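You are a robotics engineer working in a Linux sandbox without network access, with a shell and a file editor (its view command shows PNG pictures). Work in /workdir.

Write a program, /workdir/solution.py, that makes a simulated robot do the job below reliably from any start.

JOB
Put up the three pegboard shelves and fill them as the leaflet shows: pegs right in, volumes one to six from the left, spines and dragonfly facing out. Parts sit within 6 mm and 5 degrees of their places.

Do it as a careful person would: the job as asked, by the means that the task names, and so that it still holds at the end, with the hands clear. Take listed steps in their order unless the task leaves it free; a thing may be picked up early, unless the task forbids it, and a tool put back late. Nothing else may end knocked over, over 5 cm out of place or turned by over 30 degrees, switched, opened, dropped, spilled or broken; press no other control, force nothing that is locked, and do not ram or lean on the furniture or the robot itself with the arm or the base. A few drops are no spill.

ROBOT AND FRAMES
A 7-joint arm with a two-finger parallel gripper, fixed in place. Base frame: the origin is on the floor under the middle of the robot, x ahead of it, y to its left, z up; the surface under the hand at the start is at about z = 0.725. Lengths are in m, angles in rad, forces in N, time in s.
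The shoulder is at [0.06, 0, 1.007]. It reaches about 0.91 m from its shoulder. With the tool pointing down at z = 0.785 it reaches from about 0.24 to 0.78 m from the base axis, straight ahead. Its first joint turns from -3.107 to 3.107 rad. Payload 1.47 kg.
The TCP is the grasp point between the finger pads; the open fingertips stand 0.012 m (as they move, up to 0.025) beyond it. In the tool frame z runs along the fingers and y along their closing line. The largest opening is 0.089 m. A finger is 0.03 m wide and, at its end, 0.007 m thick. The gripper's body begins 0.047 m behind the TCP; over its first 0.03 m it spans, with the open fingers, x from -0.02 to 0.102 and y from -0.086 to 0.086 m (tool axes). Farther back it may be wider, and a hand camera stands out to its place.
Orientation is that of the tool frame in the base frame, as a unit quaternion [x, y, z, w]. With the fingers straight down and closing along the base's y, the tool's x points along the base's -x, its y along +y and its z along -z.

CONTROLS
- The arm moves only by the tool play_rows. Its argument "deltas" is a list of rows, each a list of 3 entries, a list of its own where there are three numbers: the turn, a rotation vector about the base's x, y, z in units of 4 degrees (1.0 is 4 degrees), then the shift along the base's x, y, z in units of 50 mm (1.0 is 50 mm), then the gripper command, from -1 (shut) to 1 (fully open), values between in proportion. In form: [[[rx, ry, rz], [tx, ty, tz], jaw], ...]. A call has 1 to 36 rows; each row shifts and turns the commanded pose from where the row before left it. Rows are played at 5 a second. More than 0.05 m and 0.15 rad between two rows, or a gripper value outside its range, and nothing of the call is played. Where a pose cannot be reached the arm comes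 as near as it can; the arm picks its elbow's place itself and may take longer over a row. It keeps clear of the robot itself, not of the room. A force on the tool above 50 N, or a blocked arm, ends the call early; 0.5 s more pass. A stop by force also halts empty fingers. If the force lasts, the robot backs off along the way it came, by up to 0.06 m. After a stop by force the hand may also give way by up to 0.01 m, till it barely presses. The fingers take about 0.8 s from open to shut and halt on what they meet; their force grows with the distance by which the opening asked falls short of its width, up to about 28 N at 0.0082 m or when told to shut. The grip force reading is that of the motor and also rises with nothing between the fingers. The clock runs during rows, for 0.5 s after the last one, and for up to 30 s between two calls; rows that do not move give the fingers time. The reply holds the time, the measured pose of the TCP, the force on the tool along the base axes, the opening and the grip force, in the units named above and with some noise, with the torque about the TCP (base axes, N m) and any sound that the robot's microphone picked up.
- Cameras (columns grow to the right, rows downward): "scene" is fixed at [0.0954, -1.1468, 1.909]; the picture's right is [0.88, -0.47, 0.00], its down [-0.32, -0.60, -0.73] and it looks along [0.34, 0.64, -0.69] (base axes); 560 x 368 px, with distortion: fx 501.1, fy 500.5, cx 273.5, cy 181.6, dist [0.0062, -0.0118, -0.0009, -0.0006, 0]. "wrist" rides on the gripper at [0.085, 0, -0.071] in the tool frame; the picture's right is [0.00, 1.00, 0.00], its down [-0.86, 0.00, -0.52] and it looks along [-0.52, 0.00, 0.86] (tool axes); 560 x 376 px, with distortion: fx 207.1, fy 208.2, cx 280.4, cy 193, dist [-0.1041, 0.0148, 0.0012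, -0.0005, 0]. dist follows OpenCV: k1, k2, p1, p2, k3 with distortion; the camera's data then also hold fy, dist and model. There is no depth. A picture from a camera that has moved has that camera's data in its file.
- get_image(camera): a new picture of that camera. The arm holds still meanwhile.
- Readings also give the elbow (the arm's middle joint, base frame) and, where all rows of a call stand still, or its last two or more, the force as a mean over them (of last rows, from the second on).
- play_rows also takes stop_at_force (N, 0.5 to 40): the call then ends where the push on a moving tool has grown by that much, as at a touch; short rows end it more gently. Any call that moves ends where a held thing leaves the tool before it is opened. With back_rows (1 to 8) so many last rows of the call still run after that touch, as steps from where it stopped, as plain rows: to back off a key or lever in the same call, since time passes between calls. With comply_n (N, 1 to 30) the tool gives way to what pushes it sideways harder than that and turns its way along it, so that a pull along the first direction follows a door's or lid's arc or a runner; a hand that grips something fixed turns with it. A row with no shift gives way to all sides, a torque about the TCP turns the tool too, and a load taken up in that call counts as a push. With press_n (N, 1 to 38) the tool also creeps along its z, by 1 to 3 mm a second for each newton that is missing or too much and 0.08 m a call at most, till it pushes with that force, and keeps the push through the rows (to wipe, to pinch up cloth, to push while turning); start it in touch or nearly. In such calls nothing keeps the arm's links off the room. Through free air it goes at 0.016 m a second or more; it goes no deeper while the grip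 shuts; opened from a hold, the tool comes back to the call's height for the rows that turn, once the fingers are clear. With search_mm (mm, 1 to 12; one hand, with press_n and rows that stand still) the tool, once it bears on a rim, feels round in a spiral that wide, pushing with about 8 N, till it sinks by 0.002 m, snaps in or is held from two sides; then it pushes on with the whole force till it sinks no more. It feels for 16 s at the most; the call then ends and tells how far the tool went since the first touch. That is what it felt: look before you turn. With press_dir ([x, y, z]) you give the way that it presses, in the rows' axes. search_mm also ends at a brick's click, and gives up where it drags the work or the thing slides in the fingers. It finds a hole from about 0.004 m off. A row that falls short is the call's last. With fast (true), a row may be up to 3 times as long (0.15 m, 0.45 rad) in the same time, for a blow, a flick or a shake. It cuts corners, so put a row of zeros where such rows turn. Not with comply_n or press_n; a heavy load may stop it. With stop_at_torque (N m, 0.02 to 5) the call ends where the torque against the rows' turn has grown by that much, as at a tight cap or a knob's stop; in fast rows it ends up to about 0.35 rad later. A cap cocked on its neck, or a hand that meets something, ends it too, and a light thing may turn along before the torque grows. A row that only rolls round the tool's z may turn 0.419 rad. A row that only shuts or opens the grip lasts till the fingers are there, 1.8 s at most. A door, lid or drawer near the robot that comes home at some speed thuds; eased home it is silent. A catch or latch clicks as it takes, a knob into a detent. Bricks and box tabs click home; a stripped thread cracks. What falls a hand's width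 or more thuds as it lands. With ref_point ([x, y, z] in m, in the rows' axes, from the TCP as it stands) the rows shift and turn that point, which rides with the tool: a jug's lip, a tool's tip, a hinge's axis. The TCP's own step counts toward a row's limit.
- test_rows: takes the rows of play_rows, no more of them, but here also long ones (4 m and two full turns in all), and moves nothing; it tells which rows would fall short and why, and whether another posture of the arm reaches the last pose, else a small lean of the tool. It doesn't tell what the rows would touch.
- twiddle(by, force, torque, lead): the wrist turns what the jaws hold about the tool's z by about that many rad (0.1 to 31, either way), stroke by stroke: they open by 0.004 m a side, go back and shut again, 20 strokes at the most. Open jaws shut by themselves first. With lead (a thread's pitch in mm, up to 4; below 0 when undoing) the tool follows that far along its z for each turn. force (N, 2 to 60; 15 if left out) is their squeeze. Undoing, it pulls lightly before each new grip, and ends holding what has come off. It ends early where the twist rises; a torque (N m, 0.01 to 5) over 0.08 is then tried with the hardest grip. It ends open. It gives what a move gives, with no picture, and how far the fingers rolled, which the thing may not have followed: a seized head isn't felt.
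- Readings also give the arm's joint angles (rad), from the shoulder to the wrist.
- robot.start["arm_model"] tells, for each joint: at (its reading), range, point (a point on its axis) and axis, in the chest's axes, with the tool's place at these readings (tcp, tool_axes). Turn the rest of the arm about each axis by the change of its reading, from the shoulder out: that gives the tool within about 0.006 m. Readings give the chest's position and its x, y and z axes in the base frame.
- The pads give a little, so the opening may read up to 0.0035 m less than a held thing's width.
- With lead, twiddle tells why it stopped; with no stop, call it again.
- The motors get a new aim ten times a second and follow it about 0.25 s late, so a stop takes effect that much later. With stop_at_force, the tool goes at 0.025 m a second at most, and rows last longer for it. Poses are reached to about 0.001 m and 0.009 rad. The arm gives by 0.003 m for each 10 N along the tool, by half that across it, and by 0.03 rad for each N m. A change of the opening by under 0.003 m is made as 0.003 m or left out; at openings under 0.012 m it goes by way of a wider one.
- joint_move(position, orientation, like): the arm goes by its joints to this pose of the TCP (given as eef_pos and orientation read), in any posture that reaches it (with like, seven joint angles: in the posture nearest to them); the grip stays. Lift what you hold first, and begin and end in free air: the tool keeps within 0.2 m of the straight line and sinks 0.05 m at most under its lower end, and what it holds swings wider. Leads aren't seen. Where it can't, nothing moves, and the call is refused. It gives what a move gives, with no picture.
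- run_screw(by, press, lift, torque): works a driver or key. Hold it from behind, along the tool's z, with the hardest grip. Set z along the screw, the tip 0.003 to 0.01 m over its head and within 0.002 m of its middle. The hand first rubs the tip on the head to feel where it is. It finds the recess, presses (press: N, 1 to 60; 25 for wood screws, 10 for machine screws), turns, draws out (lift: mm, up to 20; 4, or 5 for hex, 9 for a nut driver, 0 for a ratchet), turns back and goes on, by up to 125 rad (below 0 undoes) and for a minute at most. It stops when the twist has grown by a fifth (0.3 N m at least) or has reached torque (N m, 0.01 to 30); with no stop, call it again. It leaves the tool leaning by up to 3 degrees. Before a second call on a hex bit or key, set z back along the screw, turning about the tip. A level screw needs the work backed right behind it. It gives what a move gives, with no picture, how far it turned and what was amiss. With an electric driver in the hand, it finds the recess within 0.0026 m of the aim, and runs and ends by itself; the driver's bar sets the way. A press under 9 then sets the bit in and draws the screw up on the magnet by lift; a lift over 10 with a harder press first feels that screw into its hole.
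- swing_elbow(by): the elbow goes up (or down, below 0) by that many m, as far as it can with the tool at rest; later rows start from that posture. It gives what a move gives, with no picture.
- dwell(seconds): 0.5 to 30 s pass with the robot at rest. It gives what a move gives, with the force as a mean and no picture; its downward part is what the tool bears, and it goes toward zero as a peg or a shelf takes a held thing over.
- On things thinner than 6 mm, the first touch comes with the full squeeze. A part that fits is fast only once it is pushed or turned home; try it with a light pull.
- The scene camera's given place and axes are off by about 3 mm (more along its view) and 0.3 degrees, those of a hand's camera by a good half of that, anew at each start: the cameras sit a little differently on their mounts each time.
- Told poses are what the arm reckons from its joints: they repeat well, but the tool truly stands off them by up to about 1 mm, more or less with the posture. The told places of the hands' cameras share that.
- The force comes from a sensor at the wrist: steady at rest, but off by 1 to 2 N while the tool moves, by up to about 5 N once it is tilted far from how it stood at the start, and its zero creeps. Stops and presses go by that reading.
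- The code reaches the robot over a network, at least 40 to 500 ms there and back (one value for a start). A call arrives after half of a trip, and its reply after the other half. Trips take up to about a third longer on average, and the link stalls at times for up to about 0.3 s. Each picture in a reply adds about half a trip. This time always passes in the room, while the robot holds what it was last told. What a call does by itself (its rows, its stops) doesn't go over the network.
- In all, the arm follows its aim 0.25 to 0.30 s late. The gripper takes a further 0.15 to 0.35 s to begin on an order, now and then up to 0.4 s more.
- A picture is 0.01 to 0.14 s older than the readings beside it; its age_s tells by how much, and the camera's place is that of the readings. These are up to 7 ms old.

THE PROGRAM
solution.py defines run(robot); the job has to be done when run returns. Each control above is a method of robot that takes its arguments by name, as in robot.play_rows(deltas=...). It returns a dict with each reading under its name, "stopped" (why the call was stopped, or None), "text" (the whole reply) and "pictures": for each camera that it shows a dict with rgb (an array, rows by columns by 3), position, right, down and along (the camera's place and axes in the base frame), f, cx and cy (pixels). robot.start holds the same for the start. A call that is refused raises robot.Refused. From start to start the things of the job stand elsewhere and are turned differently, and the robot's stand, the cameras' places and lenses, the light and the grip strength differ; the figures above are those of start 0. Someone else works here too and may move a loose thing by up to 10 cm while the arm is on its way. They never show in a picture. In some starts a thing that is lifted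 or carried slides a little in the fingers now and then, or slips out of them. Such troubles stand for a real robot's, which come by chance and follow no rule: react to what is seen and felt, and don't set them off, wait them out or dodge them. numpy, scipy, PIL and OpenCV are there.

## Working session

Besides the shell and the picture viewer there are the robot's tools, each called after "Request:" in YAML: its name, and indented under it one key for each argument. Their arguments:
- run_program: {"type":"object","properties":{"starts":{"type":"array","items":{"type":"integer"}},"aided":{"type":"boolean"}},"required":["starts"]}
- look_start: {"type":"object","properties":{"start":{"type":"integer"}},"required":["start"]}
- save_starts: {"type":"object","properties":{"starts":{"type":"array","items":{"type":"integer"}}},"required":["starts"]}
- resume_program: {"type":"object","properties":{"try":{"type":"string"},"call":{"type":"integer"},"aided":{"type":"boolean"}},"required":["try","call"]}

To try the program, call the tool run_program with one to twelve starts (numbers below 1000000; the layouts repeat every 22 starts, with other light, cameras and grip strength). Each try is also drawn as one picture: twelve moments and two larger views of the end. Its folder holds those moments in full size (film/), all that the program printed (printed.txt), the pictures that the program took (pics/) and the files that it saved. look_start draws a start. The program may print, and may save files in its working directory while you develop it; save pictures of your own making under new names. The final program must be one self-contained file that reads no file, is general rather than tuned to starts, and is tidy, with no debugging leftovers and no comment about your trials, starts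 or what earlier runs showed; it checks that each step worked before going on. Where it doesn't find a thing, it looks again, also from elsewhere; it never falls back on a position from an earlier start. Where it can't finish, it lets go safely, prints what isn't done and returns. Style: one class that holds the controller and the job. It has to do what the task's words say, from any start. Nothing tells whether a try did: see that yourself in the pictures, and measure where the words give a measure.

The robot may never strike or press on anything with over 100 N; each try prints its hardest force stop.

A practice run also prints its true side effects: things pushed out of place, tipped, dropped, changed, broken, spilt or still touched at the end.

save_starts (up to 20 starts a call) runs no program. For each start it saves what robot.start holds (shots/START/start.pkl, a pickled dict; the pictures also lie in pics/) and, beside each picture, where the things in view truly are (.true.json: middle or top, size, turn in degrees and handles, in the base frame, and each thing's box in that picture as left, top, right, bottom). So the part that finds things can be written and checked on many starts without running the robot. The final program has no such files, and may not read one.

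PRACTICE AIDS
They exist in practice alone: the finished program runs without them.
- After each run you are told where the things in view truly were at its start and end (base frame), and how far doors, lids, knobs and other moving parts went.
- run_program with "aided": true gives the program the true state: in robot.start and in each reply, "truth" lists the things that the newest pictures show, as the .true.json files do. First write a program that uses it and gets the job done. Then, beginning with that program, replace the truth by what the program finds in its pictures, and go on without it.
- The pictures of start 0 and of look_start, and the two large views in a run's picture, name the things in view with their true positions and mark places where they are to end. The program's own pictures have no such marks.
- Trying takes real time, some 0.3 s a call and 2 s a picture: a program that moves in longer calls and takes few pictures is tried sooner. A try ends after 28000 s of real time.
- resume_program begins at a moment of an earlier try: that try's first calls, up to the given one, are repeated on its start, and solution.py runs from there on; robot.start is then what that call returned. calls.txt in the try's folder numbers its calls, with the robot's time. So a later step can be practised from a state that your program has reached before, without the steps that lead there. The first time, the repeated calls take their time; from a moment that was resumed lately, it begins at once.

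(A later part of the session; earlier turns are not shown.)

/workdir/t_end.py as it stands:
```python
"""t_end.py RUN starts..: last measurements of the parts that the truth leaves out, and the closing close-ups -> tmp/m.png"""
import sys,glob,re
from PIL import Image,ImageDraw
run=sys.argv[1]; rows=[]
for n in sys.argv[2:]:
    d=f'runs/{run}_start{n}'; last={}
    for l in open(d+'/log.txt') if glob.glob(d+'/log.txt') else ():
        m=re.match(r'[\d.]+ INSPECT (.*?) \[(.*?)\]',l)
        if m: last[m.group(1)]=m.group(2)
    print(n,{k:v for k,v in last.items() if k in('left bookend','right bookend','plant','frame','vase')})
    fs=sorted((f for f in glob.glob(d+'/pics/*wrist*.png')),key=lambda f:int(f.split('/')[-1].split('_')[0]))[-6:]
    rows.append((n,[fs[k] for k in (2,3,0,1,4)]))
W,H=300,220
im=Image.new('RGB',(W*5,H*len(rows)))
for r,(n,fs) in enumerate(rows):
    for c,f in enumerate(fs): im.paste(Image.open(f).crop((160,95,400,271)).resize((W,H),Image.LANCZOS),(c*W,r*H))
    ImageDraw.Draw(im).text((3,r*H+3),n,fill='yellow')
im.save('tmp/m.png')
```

View /workdir/tmp/m2.png

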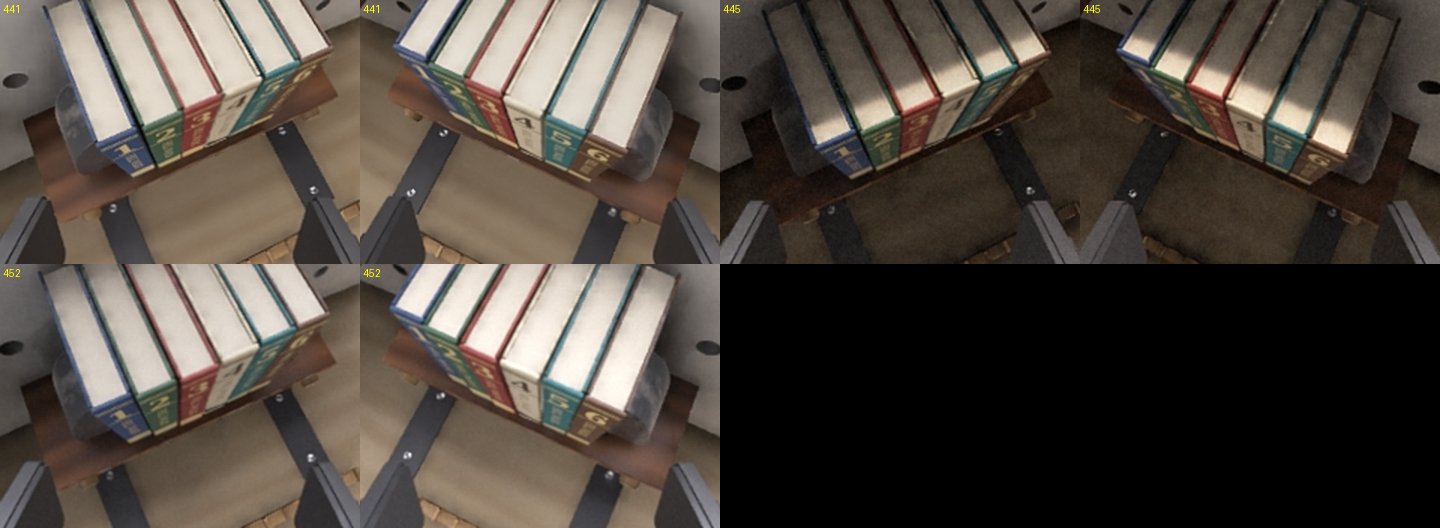

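View /workdir/tmp/m.png

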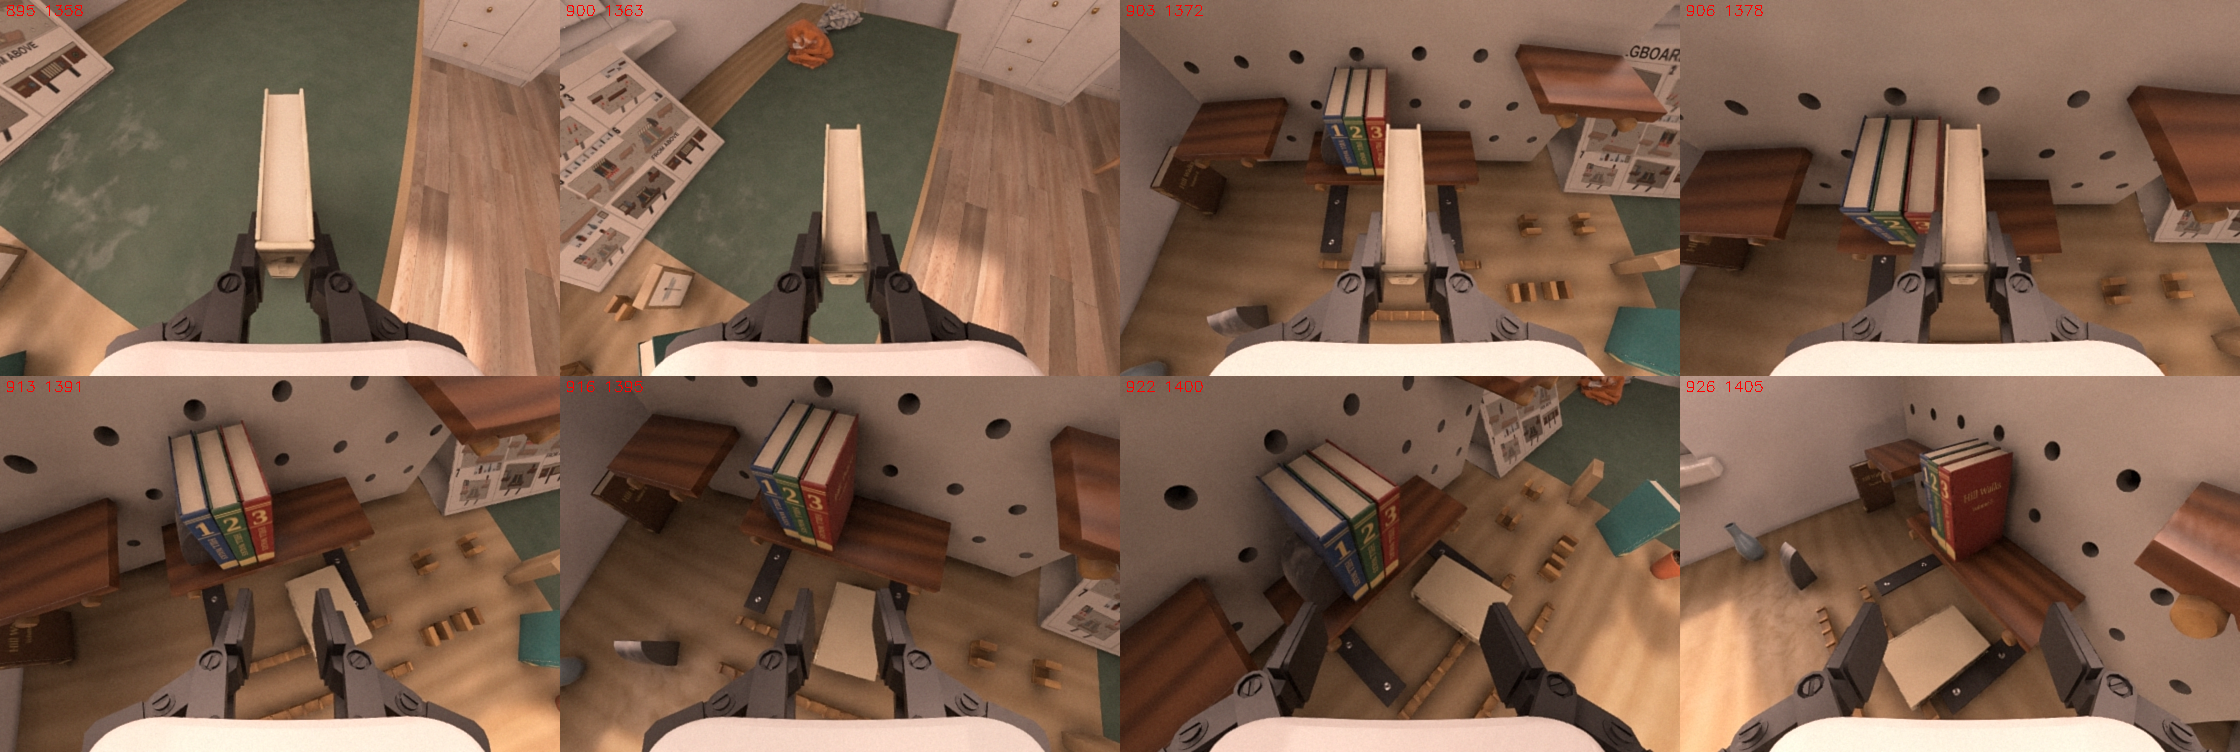

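```bash
cd /workdir; cat src/c_vision.py src/z_tail.py build.py
```

```text
    # ---------------------------------------------------------------- pictures

    def view_from(self, picture):
        """A wrist picture with what the edge search needs."""
        told = np.eye(4)
        told[:3] = np.array([picture[key] for key in ('right', 'down', 'along', 'position')]).T
        told[:3, :3] = Rotation.from_matrix(told[:3, :3]).as_matrix()
        light = cv2.GaussianBlur(picture['rgb'].astype(np.float32) + 12, (0, 0), 0.7)
        view = Record(told=told, T=told @ self.mount, level=np.log(light), dist=np.array(picture['dist'], float),
                      focal=np.array([picture['f'], picture['fy']]), centre=np.array([picture['cx'], picture['cy']]),
                      layers=[light] + [cv2.Scharr(light, cv2.CV_32F, dx, 1 - dx, scale=1 / 32) for dx in (1, 0)],
                      colour=cv2.blur(picture['rgb'].astype(np.float32), (3, 3)), tool=self.T)
        view.free = self.free_of_hand(view)
        return view

    def free_of_hand(self, view):
        """The pixels in which the gripper does not show; the fingers do not count while they hold something."""
        key = round(self.width / 0.002), not self.held
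        if key not in self.masks:
            mask = self.ranges(view, posed(view.tool, hand_boxes(self.width)[6 if self.held else 0:10])) > 0.99
            self.masks[key] = cv2.erode(mask.astype(np.uint8), np.ones((7, 7)), borderValue=0) > 0
        return self.masks[key]

    @staticmethod
    def ranges(view, boxes):
        """For each pixel the distance to the nearest of the boxes, up to a metre."""
        height, width = view.level.shape[:2]
        pixels = np.stack(np.meshgrid(np.arange(0.5, width, 2.0), np.arange(0.5, height, 2.0)), -1)
        flat = cv2.undistortPoints((pixels.reshape(-1, 1, 2) - view.centre) / view.focal, np.eye(3), view.dist)
        far = carried(view.T, unit(np.c_[flat[:, 0], np.ones(len(flat))]))
        found = np.concatenate([sight(view.T[:3, 3], some, boxes) for some in np.array_split(far, 40)])
        return cv2.resize(found.reshape(pixels.shape[:2]), (width, height), interpolation=cv2.INTER_NEAREST)

    @staticmethod
    def project(view, points):
        local = (points - view.T[:3, 3]) @ view.T[:3, :3]
        x, y = np.moveaxis(local[..., :2] / np.maximum(local[..., 2:], 1e-4), -1, 0)
        k1, k2, p1, p2, k3 = view.dist
        r2 = np.minimum(x * x + y * y, 4.5)
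        gain = 1 + r2 * (k1 + r2 * (k2 + r2 * k3))
        return np.stack([x * gain + 2 * p1 * x * y + p2 * (r2 + 2 * x * x),
                         y * gain + 2 * p2 * x * y + p1 * (r2 + 2 * y * y)], -1) * view.focal + view.centre

    @staticmethod
    def in_picture(view, pixels):
        height, width = view.free.shape
        return view.free[np.clip(pixels[..., 1], 0, height - 1).astype(int),
                         np.clip(pixels[..., 0], 0, width - 1).astype(int)]

    def seen(self, view, points, screens):
        ok = self.in_picture(view, self.project(view, points))
        if ok.any() and len(screens):
            ok[ok] = sight(view.T[:3, 3], points[ok], screens) > 0.99
        return ok

    def colour_of(self, points, normal, views, screens):
        """Log colours of surface points, freed of the camera's cast, from all views that show them."""
        found = [np.zeros((0, 3))]
        for view in views:
            ok = self.seen(view, points, screens)
            if normal is not None:
                ok &= unit(view.T[:3, 3] - points) @ normal > 0.2
            u, v = self.project(view, points[ok]).round().astype(int).T
            found.append(np.log(view.colour[v, u] + 5) - self.cast)
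        return np.vstack(found)

    # ------------------------------------------------------------- edge models

    def edge_peaks(self, edges, T, view, screens, reach):
        """Looks across each visible edge sample and lists the strongest steps in colour near it."""
        points = carried(T, edges[:, :3])
        toward = unit(view.T[:3, 3] - points)
        ok, along = showing(edges, toward @ T[:3, :3], 0.08)
        along = along @ T[:3, :3].T
        ok[ok] = self.seen(view, points[ok], screens)
        if not ok.any():
            return None
        points, along, across = points[ok], along[ok], unit(np.cross(along, toward))[ok]
        pixels = self.project(view, points)
        run = self.project(view, points + along * MM) - pixels
        weight = np.minimum(np.linalg.norm(run, axis=1) / 0.6, 1)
        run = unit(run)
        normal = run[:, ::-1] * (1, -1)
        scale = ((self.project(view, points + across * MM) - pixels) * normal).sum(1) / MM
        count = int(min(np.abs(scale).max() * reach + 3, 45) / 0.5)
        steps = np.arange(-count, count + 1) * 0.5
        taps = (pixels[:, None, None] + steps[:, None] * normal[:, None, None]
                + np.array([-2, 0, 2])[:, None, None] * run[:, None, None]).astype(np.float32)
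        light, gx, gy = (cv2.remap(layer, taps.reshape(len(points), -1, 2), None, cv2.INTER_CUBIC)
                         .reshape(len(points), 3, -1, 3).mean(1) for layer in view.layers)
        step, astray = (gx * d[:, :1, None] + gy * d[:, 1:, None] for d in (normal, run))
        strong, light = np.linalg.norm(step, axis=2), np.maximum(light, 6)
        left, middle, right = strong[:, :-2], strong[:, 1:-1], strong[:, 2:]
        value = np.linalg.norm(step / light, axis=2) - np.linalg.norm(astray / light, axis=2)
        value = np.maximum(value[:, 1:-1] - 0.006, 0) * (middle > left) * (middle >= right)
        value *= self.in_picture(view, taps[:, 1, 1:-1])
        place = steps[1:-1] + 0.25 * (left - right) / np.minimum(left + right - 2 * middle, -1e-9)
        best = np.argsort(-value, axis=1)[:, :8]
        value = np.take_along_axis(value, best, 1)
        padding = ((0, 0), (0, 8 - best.shape[1]))
        return Record(index=np.nonzero(ok)[0], points=points, pull=across * scale[:, None], weight=weight,
                      place=np.pad(np.take_along_axis(place, best, 1), padding),
                      value=np.pad(value / (value + 0.03), padding))

    @staticmethod
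    def pixel_rates(peaks, origin):
        """How far each sample moves across its edge for a twist about the origin."""
        return np.c_[peaks.pull, np.cross(peaks.points - origin, peaks.pull)]

    @staticmethod
    def settle(rates, place, value, weight, step, blurs, prior=0.05):
        """Draws the samples to their nearest peaks, and gives the step that does it."""
        for blur in blurs:
            miss = place - (rates @ step)[:, None]
            pull = value * np.exp(-0.5 * (miss / blur) ** 2)
            total = pull.sum(1)
            trust = weight * total / (total + 0.3)
            firm = rates.T @ (rates * trust[:, None]) + prior * np.eye(len(step))
            step = step + np.linalg.solve(
                firm, rates.T @ (trust * (pull * miss).sum(1) / (total + 1e-9)) - prior * step)
        return step

    def fit(self, edges, T, views, screens, moves, loose=np.zeros((0, 6)), scales=(1.0, 0.25)):
        """Fits an edge model. The rows of moves are the twists that span the search; loose ones are only settled."""
        size = np.linalg.norm(edges[:, :3], axis=1).max()
        result = Record(T=T, score=0.0, count=0.0)
        for scale in scales:
            span = np.vstack([moves * scale, loose])
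            reach = np.linalg.norm(span[:, :3].sum(0)) + np.linalg.norm(span[:, 3:].sum(0)) * size * 0.7
            sets = [peaks for peaks in (self.edge_peaks(edges, result.T, view, screens, max(reach, 0.003))
                                        for view in views) if peaks]
            if not sets:
                return Record(T=T, score=0.0, count=0.0)
            rates = np.vstack([self.pixel_rates(peaks, result.T[:3, 3]) for peaks in sets]) @ span.T
            place, value, weight = (np.concatenate([getattr(peaks, key) for peaks in sets])
                                    for key in ('place', 'value', 'weight'))
            side = {1: 41, 2: 25, 3: 13, 4: 7}.get(len(moves), 3)
            trials = np.array(list(itertools.product(np.linspace(-1, 1, side), repeat=len(moves))), np.float32)
            trials = np.pad(trials, ((0, 0), (0, len(loose))))
            blur = np.maximum(np.linalg.norm(rates / np.r_[[side - 1] * len(moves), [1.5] * len(loose)], axis=1), 0.7)
            some = slice(None, None, len(rates) // 400 + 1)
            bins = np.arange(-48, 48.1, 0.5, dtype=np.float32)
            table = (value[some, :, None] * np.exp(
                -0.5 * ((bins - place[some, :, None]) / blur[some, None, None]) ** 2)).max(1) * weight[some, None]
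            index = np.clip(rates[some].astype(np.float32) @ trials.T * 2 + 96.5, 0, 192).astype(np.int32)
            step = trials[np.take_along_axis(table, index, 1).sum(0).argmax()]
            step = self.settle(rates, place, value, weight, step, [blur[:, None]] * 2 + [0.8] * 4)
            miss = place - (rates @ step)[:, None]
            score = (value * np.exp(-0.5 * (miss / 0.8) ** 2)).max(1) @ weight / (weight.sum() + 10)
            result = Record(T=twisted(result.T, step @ span), score=score, count=weight.sum())
        return result

    @staticmethod
    def flat_moves(reach, angle):
        """The twists of a thing that stands on a level surface."""
        return np.diag([reach, reach, 0, 0, 0, angle])[[0, 1, 5] if angle else [0, 1]]

    # ---------------------------------------------------------------- pegboard

    def find_pegboard(self, view):
        """A first guess of the pegboard's pose from the pattern of its dark holes, or None."""
        grey = view.level.mean(2)
        spots = cv2.GaussianBlur(grey, (0, 0), 7) - cv2.GaussianBlur(grey, (0, 0), 2)
        spots = np.clip(spots, -0.05, 0.15) * view.free
        holes = grid_mm([0], HOLE_COLUMNS, HOLE_ROWS)
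        places = grid_mm(np.arange(700, 930, 4), np.arange(-300, 300, 4), [TABLE / MM])
        best, found = 0.06, None
        for yaw in np.arange(-10, 10.1, 1.0) * DEG:
            pixels = self.project(view, places[:, None] + carried(turn(EZ * yaw), holes)).astype(np.float32)
            score = cv2.remap(spots, pixels, None, cv2.INTER_LINEAR).mean(1)
            if score.max() > best:
                best, found = score.max(), shift(places[score.argmax()]) @ turn(EZ * yaw)
        return found

    def calibrate(self, T, views):
        """Fits the pegboard's pose and the camera's seat on the hand together to the holes."""
        T = self.fit(PEGBOARD_EDGES, T, views, [], self.flat_moves(0.006, 1.5 * DEG)).T
        own = np.diag([0.01, 0.01, 0.002, 0, 0, 0.03])[[0, 1, 2, 5]]
        seat = np.diag([0.0015] * 3 + [0.003] * 3)
        start, step = T, np.zeros(10)
        for blurs in ([2.0, 1.5, 1.2], [1.2, 1.0], [0.8] * 3):
            rates, sets = [], []
            for view in views:
                peaks = self.edge_peaks(PEGBOARD_EDGES, T, view, [], 0.005)
                if peaks:
                    axes = np.kron(np.eye(2), view.T[:3, :3])
                    rates.append(np.c_[self.pixel_rates(peaks, T[:3, 3]) @ own.T,
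                                       -self.pixel_rates(peaks, view.T[:3, 3]) @ axes @ seat])
                    sets.append(peaks)
            rates = np.vstack(rates)
            place, value, weight = (np.concatenate([getattr(peaks, key) for peaks in sets])
                                    for key in ('place', 'value', 'weight'))
            step = self.settle(rates, place + (rates @ step)[:, None], value, weight, step, blurs, prior=6.0)
            T = twisted(start, step[:4] @ own)
            self.mount = twisted(np.eye(4), step[4:] @ seat)
            for view in views:
                view.T = view.told @ self.mount
        between = carried(T, grid_mm([0], HOLE_COLUMNS[1:] - 40, HOLE_ROWS[1:] + 30))
        grey = np.median(self.colour_of(between, -T[:3, 0], views, []), axis=0)
        self.cast = self.cast + grey - grey.mean()
        return T


def run(robot):
    np.set_printoptions(suppress=True, linewidth=200)  #D
    ShelfJob(robot).work()
import dev,sys,re
s=dev.source()
if len(sys.argv)>1 and sys.argv[1]=='final':
    s=''.join(l for l in s.splitlines(True) if not l.rstrip().endswith('#D'))
    s=re.sub(r'\n{4,}','\n\n\n',s)
elif len(sys.argv)>1: s+=open(sys.argv[1]).read()
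compile(s,'solution.py','exec'); open('/workdir/solution.py','w').write(s); print(len(s.splitlines()),'lines')
```

```bash
cd /workdir && cat src/d_search.py src/e_survey.py
```

```text
    # -------------------------------------------------------- looking for parts

    def plane_views(self, views, area, z, screens, from_z):
        """Each view's picture laid on a level plane, with a weight that is zero where screens show."""
        (x0, y0), (x1, y1) = area
        xs, ys = np.arange(x0, x1, CELL), np.arange(y0, y1, CELL)
        plane = np.stack(np.broadcast_arrays(xs, ys[:, None], z), -1).astype(np.float32)
        outlines = [corners(box) for box in screens]
        for view in views:
            eye = view.T[:3, 3]
            if eye[2] < z + 0.05:
                continue
            pixels = self.project(view, plane).astype(np.float32)
            free = self.in_picture(view, pixels).astype(np.uint8)
            for points in outlines:
                if points[:, 2].max() > from_z and points[:, 2].min() < eye[2] - 0.03:
                    drop = eye[2] - np.clip(points[:, 2:], from_z, eye[2] - 0.03)
                    shadow = (eye[:2] + (points[:, :2] - eye[:2]) * (eye[2] - z) / drop - (x0, y0)) / CELL
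                    cv2.fillConvexPoly(free, cv2.convexHull(shadow.round().astype(np.int32)), 0)
            steep = (eye[2] - z) ** 2 / ((plane - eye) ** 2).sum(2)
            weight = cv2.erode(free, np.ones((3, 3))) * np.clip(steep * 2 - 0.4, 0, 1)
            yield cv2.remap(view.level, pixels, None, cv2.INTER_LINEAR), weight.astype(np.float32)

    @staticmethod
    def summits(score, apart, count):
        """The cells of the highest local maxima."""
        top = (score >= cv2.dilate(score, np.ones((apart, apart)))) & (score > 0.01)
        cells = np.argwhere(top)
        return cells[np.argsort(-score[top])[:count]]

    def rectangle_spots(self, views, area, z, size, screens, count):
        """Places (x, y, yaw of the long side) at which the views agree on a level rectangle."""
        second = fourth = 0j
        total = 0.7
        for level, weight in self.plane_views(views, area, z, screens, z + 0.004):
            gx, gy = (cv2.Scharr(level, cv2.CV_32F, dx, 1 - dx, scale=1 / 32) for dx in (1, 0))
            double = (gx * gx - gy * gy).sum(2) + 2j * (gx * gy).sum(2)
            strength = np.sqrt(np.abs(double))
            double /= strength ** 2 + 1e-9
            weight_here = weight * strength / (strength + 0.04)
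            second, fourth = second + weight_here * double, fourth + weight_here * double ** 2
            total = total + weight
        if np.isscalar(total):
            return []
        pad = int(np.hypot(*size) / CELL / 2) + 2
        second, fourth = (np.pad(sums / total, pad).astype(np.complex64) for sums in (second, fourth))
        rows, columns = total.shape
        yaws = np.arange(0, np.pi, min(5 * DEG, 0.009 / size[0]))
        best, best_yaw = np.zeros(total.shape, np.float32), np.zeros(total.shape)
        for yaw in yaws:
            long = np.array([np.cos(yaw), np.sin(yaw)])
            short = np.array([-long[1], long[0]])
            common, signed = 0.6 * (fourth * np.exp(-4j * yaw)).real, (second * np.exp(-2j * yaw)).real
            score = 0
            for response, along, out, taps, share in ((common - signed, long * size[0], short * size[1], 10, 0.3),
                                                      (common + signed, short * size[1], long * size[0], 3, 0.2)):
                response = cv2.GaussianBlur(response.astype(np.float32), (0, 0), 0.8)
                for side in (-0.5, 0.5):
                    cells = (((np.arange(taps)[:, None] + 0.5) / taps - 0.5) * along + side * out) / CELL + pad
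                    mean = sum(response[j:j + rows, i:i + columns] for i, j in cells.round().astype(int)) / taps
                    score = score + share * np.sqrt(np.maximum(mean, 0))
            best_yaw[score > best] = yaw
            best = np.maximum(best, score)
        return [(area[0][0] + i * CELL, area[0][1] + j * CELL, best_yaw[j, i])
                for j, i in self.summits(best, 11, count)]

    def blob_spots(self, views, area, screens, count):
        """Places at which all views show something darker than the surface round it, or of another tint."""
        found, total = 0.0, 0.3
        for level, weight in self.plane_views(views, area, TABLE + 0.035, screens, 0.0):
            shown = (weight > 0).astype(np.float32)
            odd = level - cv2.blur(level * shown[..., None], (61, 61)) / (cv2.blur(shown, (61, 61))[..., None] + 1e-6)
            tint = np.linalg.norm(odd[..., ::2] - odd[..., 1:2], axis=2)
            found = found + weight * np.clip(tint / 0.15 + np.maximum(-odd.mean(2), 0) / 0.5 - 0.3, 0, 1)
            total = total + weight
        if np.isscalar(total):
            return []
        score = cv2.GaussianBlur(((found / total) ** 2).astype(np.float32), (0, 0), 5)
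        return [(area[0][0] + i * CELL, area[0][1] + j * CELL, 0.0) for j, i in self.summits(score, 15, count)]

    def looks_of(self, kind, T, views, screens):
        """The colour of each of a kind's marked patches; not a number where one is out of sight."""
        looks = {}
        for name, (points, normal) in KINDS[kind].patches.items():
            found = self.colour_of(carried(T, points), None if normal is None else T[:3, :3] @ normal, views, screens)
            looks[name] = np.median(found, axis=0) if len(found) > 2 else np.full(3, np.nan)
        return looks

    def likeness(self, kind, looks):
        """How well the colours suit the kind, from 0 to 1."""
        def above(value, limit):
            return 0.95 if np.isnan(value) else float(np.clip(1 + (value - limit) / 0.15, 0, 1))

        red, green, blue = looks['body']
        if kind == 'book':
            return above(0.25 - (red - blue), 0) * above(0.15 - abs(red - green), 0)
        if kind == 'vase':
            return above(blue - red, 0.12) * above(0.25 - (blue - green), 0) * above(0.45 - (green - red), 0)
        if kind == 'plant':
            return above(looks['leaves'][1] - looks['leaves'][2], 0.15) * above(red - blue, 0.2) * above(
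                looks['leaves'][1] - looks['leaves'][0], -0.05)
        if kind == 'bookend':
            return above(0.3 - abs(red - blue), 0) * above(0.1 - abs(green - (red + blue) / 2), 0)
        if kind == 'frame':
            return above(red - blue, -0.05) * above(0.22 - (red - green), 0)
        return above(red - blue, 0.15)

    def candidates(self, kind, spots, views, screens):
        """Fits a kind at each of the spots; the best come first."""
        shape, found = KINDS[kind], []
        for x, y, yaw in spots:
            middle = np.array([x, y, TABLE + shape.height])
            near = sorted((view for view in views if self.in_picture(view, self.project(view, middle))),
                          key=lambda view: np.linalg.norm(view.T[:3, 3] - middle))[:7]
            rests = [shift(x, y, TABLE + shape.height) @ turn(EZ * (yaw + more)) @ shape.rest for more in shape.yaws]
            if self.likeness(kind, self.looks_of(kind, rests[0], near, screens)) < 0.05:
                continue
            fit = max((self.fit(shape.edges, T, near, screens, self.flat_moves(*shape.slack)) for T in rests),
                      key=lambda fit: fit.score)
            fit.kind, fit.views = kind, near
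            fit.merit = fit.score * self.likeness(kind, self.looks_of(kind, fit.T, near, screens))
            found.append(fit)
        return sorted(found, key=lambda fit: -fit.merit)

    def search(self, kind, views, area, screens, count):
        """Candidates for a kind standing somewhere in the area."""
        shape = KINDS[kind]
        if shape.top is None:
            spots = self.blob_spots(views, area, screens, count)
        else:
            spots = self.rectangle_spots(views, area, TABLE + shape.top[0], shape.top[1:], screens, count)
        return self.candidates(kind, spots, views, screens)
    # ------------------------------------------------------------------ survey

    def look_from(self, eye, tilt, yaw=0.0, roll=0.0):
        """Takes a picture with the camera at a place; None if the arm cannot get there."""
        T = slant(tilt * DEG, yaw * DEG) @ turn(EZ * roll * DEG)
        T[:3, 3] = eye - T[:3, :3] @ CAMERA
        bare = self.fixed
        if any(thing.T is None for thing in self.things):
            self.fixed = np.concatenate([bare, posed(self.board, LITTER)])
        try:
            if self.judge(posed(T, self.airborne()), self.world(), 0.015)[0]:
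                return None
            self.go_to_start([T])
        except RuntimeError:
            return None
        finally:
            self.fixed = bare
        return self.look()

    def locate_pegboard(self):
        """Finds the pegboard, which also places the furniture round it."""
        for y in (0.0, -0.12, 0.1):
            view = self.look_from(np.array([0.5, y, 1.2]), 60)
            guess = view and self.find_pegboard(view)
            if guess is not None:
                break
        else:
            raise RuntimeError('the pegboard was not found')
        self.fixed = np.concatenate([self.fixed, posed(guess, np.concatenate([FURNITURE, CLUTTER]))])
        views = [view] + [self.look_from(carried(guess, np.array(eye) * MM), *angles) for eye, angles in (
            ((-230, 120, 370), (50, 10, -80)), ((-170, 0, 300), (85, 0, 0)), ((-230, -120, 370), (50, -10, 80)))]
        return guess, [view for view in views if view]

    def survey(self):
        """Finds the pegboard and all parts from a sweep over the table."""
        guess, views = self.locate_pegboard()
        sweep = [(x, y) for k, y in enumerate((-380, -170, 40, 210, 350)) for x in (-450, -290, -110)[::(-1) ** k]]
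        views += filter(None, [self.look_from(carried(guess, np.array([x, y, 385]) * MM), 22 + (x > -200) * 6)
                               for x, y in sweep])
        self.board = self.calibrate(guess, views)
        self.board[2, 3] = TABLE
        self.fixed = np.concatenate([posed(self.board, TABLE_TOP), OWN_BASE, posed(self.board, FURNITURE)])
        self.log('pegboard', self.board[:3, 3].round(4), heading(self.board), twist_between(np.eye(4), self.mount).round(4), self.cast)  #D
        self.things = [self.new_thing(*step) for step in LEAFLET]
        self.find_all(views)

    def new_thing(self, name, kind, place, yaw):
        """A part not yet found. The pegs have play in their holes, so all that they carry sags a little.

        movable: it may be set aside. unsure: it has fallen, so it is measured anew after each move.
        faint: it showed only weakly when it was found. cornered: no way to its place was found.
        tries: corrections made at its place. misses: grasps that did not hold since it was last lifted.
        vain: the tool's poses in all that has been tried on it since then.
        """
        goal = shift(np.array(place) * MM)
        if kind != 'peg':
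            goal = moved(goal, z=goal[0, 3] * SAG - 0.0007) @ turn(-EY * SAG)
        return Record(name=name, kind=kind, shape=KINDS[kind], T=None, placed=False, movable=False, unsure=False,
                      faint=False, cornered=False, tries=0, misses=0, setbacks=0, vain=[], last=shift(0.5),
                      goal=self.board @ goal @ turn(EZ * yaw * DEG))

    def screens(self, *left_out):
        """Everything that hides or confuses a part on the table."""
        return np.concatenate([self.world(*left_out).boxes[1:], posed(self.board, NOT_TABLE)])

    def table_area(self):
        return (self.board[0, 3] - 0.6, self.board[1, 3] - 0.56), (self.board[0, 3] + 0.11, self.board[1, 3] + 0.49)

    def best_fits(self, kind, count, views, area, screens, spots=12):
        """Up to count good candidates that stand in nothing else."""
        found, solid = [], screens[screens[:, 3, :3].min(1) > 0.0045]
        for fit in self.search(kind, views, area, screens, spots):
            box = posed(fit.T, KINDS[kind].box)
            if len(found) < count and fit.merit > 0.34 and box_gaps(box, solid).min() > -0.012:
                found.append(fit)
                solid = np.concatenate([solid, box])
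        return found

    def find_all(self, views):
        for kind in ('book', 'long board', 'short board', 'peg', 'vase', 'plant', 'bookend', 'frame'):
            things = [thing for thing in self.things if thing.kind == kind]
            fits = self.best_fits(kind, len(things), views, self.table_area(), self.screens())
            if kind == 'book':
                things = self.tell_volumes(things, fits)
            elif kind == 'bookend':
                fits.sort(key=lambda fit: -fit.T[0, 0])
            else:
                fits.sort(key=lambda fit: -fit.T[1, 3])
            for thing, fit in zip(things, fits):
                thing.T, thing.movable = fit.T, kind not in ('peg', 'long board', 'short board')
                self.log('found', thing.name, fit.T[:3, 3].round(4), round(heading(fit.T) / DEG, 1), round(fit.merit, 2))  #D
        for thing in self.things:
            if thing.T is not None and not thing.movable:
                self.fixed = np.concatenate([self.fixed, posed(thing.T, HOLDERS[thing.kind])])

    def tell_volumes(self, books, fits):
        """The volumes that the fits show, told apart by their covers; also turns each fit spine to the front."""
        costs = np.zeros((len(fits), len(books)))
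        for row, fit in zip(costs, fits):
            others = np.concatenate([self.screens()] + [posed(other.T, KINDS['book'].box)
                                                        for other in fits if other is not fit])
            if fit.T[0, 0] < 0:
                fit.T = fit.T @ turn(EZ * np.pi)
            looks = self.looks_of('book', fit.T, fit.views, others)
            if looks['spine'].mean() > looks['pages'].mean() + 0.5 and np.std(looks['pages'] - looks['body']) > 0.12:
                fit.T = fit.T @ turn(EZ * np.pi)
            sides = [looks[side] for side in ('left', 'right') if not np.isnan(looks[side][0])] or [looks['spine']]
            miss = np.nan_to_num(np.mean(sides, axis=0) - looks['body']) - (list(COVERS.values()) - np.log([235, 230, 215]))
            row[:] = np.std(miss, axis=1) + 0.1 * np.abs(miss.mean(1) + 0.3)
            self.log('cover', fit.T[:2, 3].round(3), (np.mean(sides, axis=0) - looks['body']).round(2), row.round(2))  #D
        return [books[k] for k in linear_sum_assignment(costs)[1]]
```

```bash
cd /workdir && python build.py final && python t_lint.py | head -30 && wc -l solution.py && grep -n "#D" solution.py | head; md5sum solution.py; sed -n 1,60p solution.py
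```

```text
2770 lines
unused arg check_arm thing
unused arg check_onward world
field never read weight 983
long lines []
['            print(trouble)', "        print('Not done: ' + ', '.join(undone) if undone else 'All parts are in their places.')"]
classes ['ShelfJob']
2770 solution.py
a3f7408373b5fd0c3c659136a8787a26  solution.py
"""Puts up three pegboard shelves and fills them as the leaflet shows.

Everything is found with the wrist camera by fitting edge models of the parts.
Motions are planned against a world of boxes, and each step is checked by eye
or by touch before the next one begins.

A pose is a 4x4 matrix. A box is a pose whose last row holds its half sizes.
A part's own frame lies at its middle and matches the pegboard's frame when
the part is in its place: x into the pegboard, y to the left, z up.
"""
import functools
import heapq
import itertools
from types import SimpleNamespace as Record

import cv2
import numpy as np
from scipy.optimize import linear_sum_assignment, linprog
from scipy.spatial.transform import Rotation

MM = 0.001
DEG = np.pi / 180
TABLE = 0.725
TABLE_EDGE = -0.618
CELL = 0.002
VOXEL = 0.004
OPENING = 0.0889
CRUISE = 0.93
PAD = 0.009
LEVER = 0.3
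SAG = 2 * DEG
WRIST = 0.275
EASY_REACH = 0.665
FULL_REACH = 0.72
ARM_MARGIN = 0.008
EX, EY, EZ = np.eye(3)
AXES = EX, EY, EZ, -EX, -EY, -EZ


def unit(v):
    return v / (np.linalg.norm(v, axis=-1, keepdims=True) + 1e-12)


def shift(x=0.0, y=0.0, z=0.0):
    T = np.eye(4)
    T[:3, 3] = x if np.ndim(x) else (x, y, z)
    return T


def turn(rotvec):
    T = np.eye(4)
    T[:3, :3] = Rotation.from_rotvec(rotvec).as_matrix()
    return T


def inverse(T):
    out = np.eye(4)
    out[:3, :3] = T[:3, :3].T
    out[:3, 3] = -T[:3, :3].T @ T[:3, 3]
    return out
```

```bash
cd /workdir; cat t_end.py
```

```text
"""t_end.py RUN starts..: last measurements of the parts that the truth leaves out, and the closing close-ups -> tmp/m.png"""
import sys,glob,re
from PIL import Image,ImageDraw
run=sys.argv[1]; rows=[]
for n in sys.argv[2:]:
    d=f'runs/{run}_start{n}'; last={}
    for l in open(d+'/log.txt') if glob.glob(d+'/log.txt') else ():
        m=re.match(r'[\d.]+ INSPECT (.*?) \[(.*?)\]',l)
        if m: last[m.group(1)]=m.group(2)
    print(n,{k:v for k,v in last.items() if k in('left bookend','right bookend','plant','frame','vase')})
    fs=sorted((f for f in glob.glob(d+'/pics/*wrist*.png')),key=lambda f:int(f.split('/')[-1].split('_')[0]))[-6:]
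    rows.append((n,[fs[k] for k in (2,3,0,1,4)]))
W,H=300,220
im=Image.new('RGB',(W*5,H*len(rows)))
for r,(n,fs) in enumerate(rows):
    for c,f in enumerate(fs): im.paste(Image.open(f).crop((160,95,400,271)).resize((W,H),Image.LANCZOS),(c*W,r*H))
    ImageDraw.Draw(im).text((3,r*H+3),n,fill='yellow')
im.save('tmp/m.png')
```

```bash
cd /workdir && cp solution.py old/solution_final_035.py
```

```text
(no output)
```

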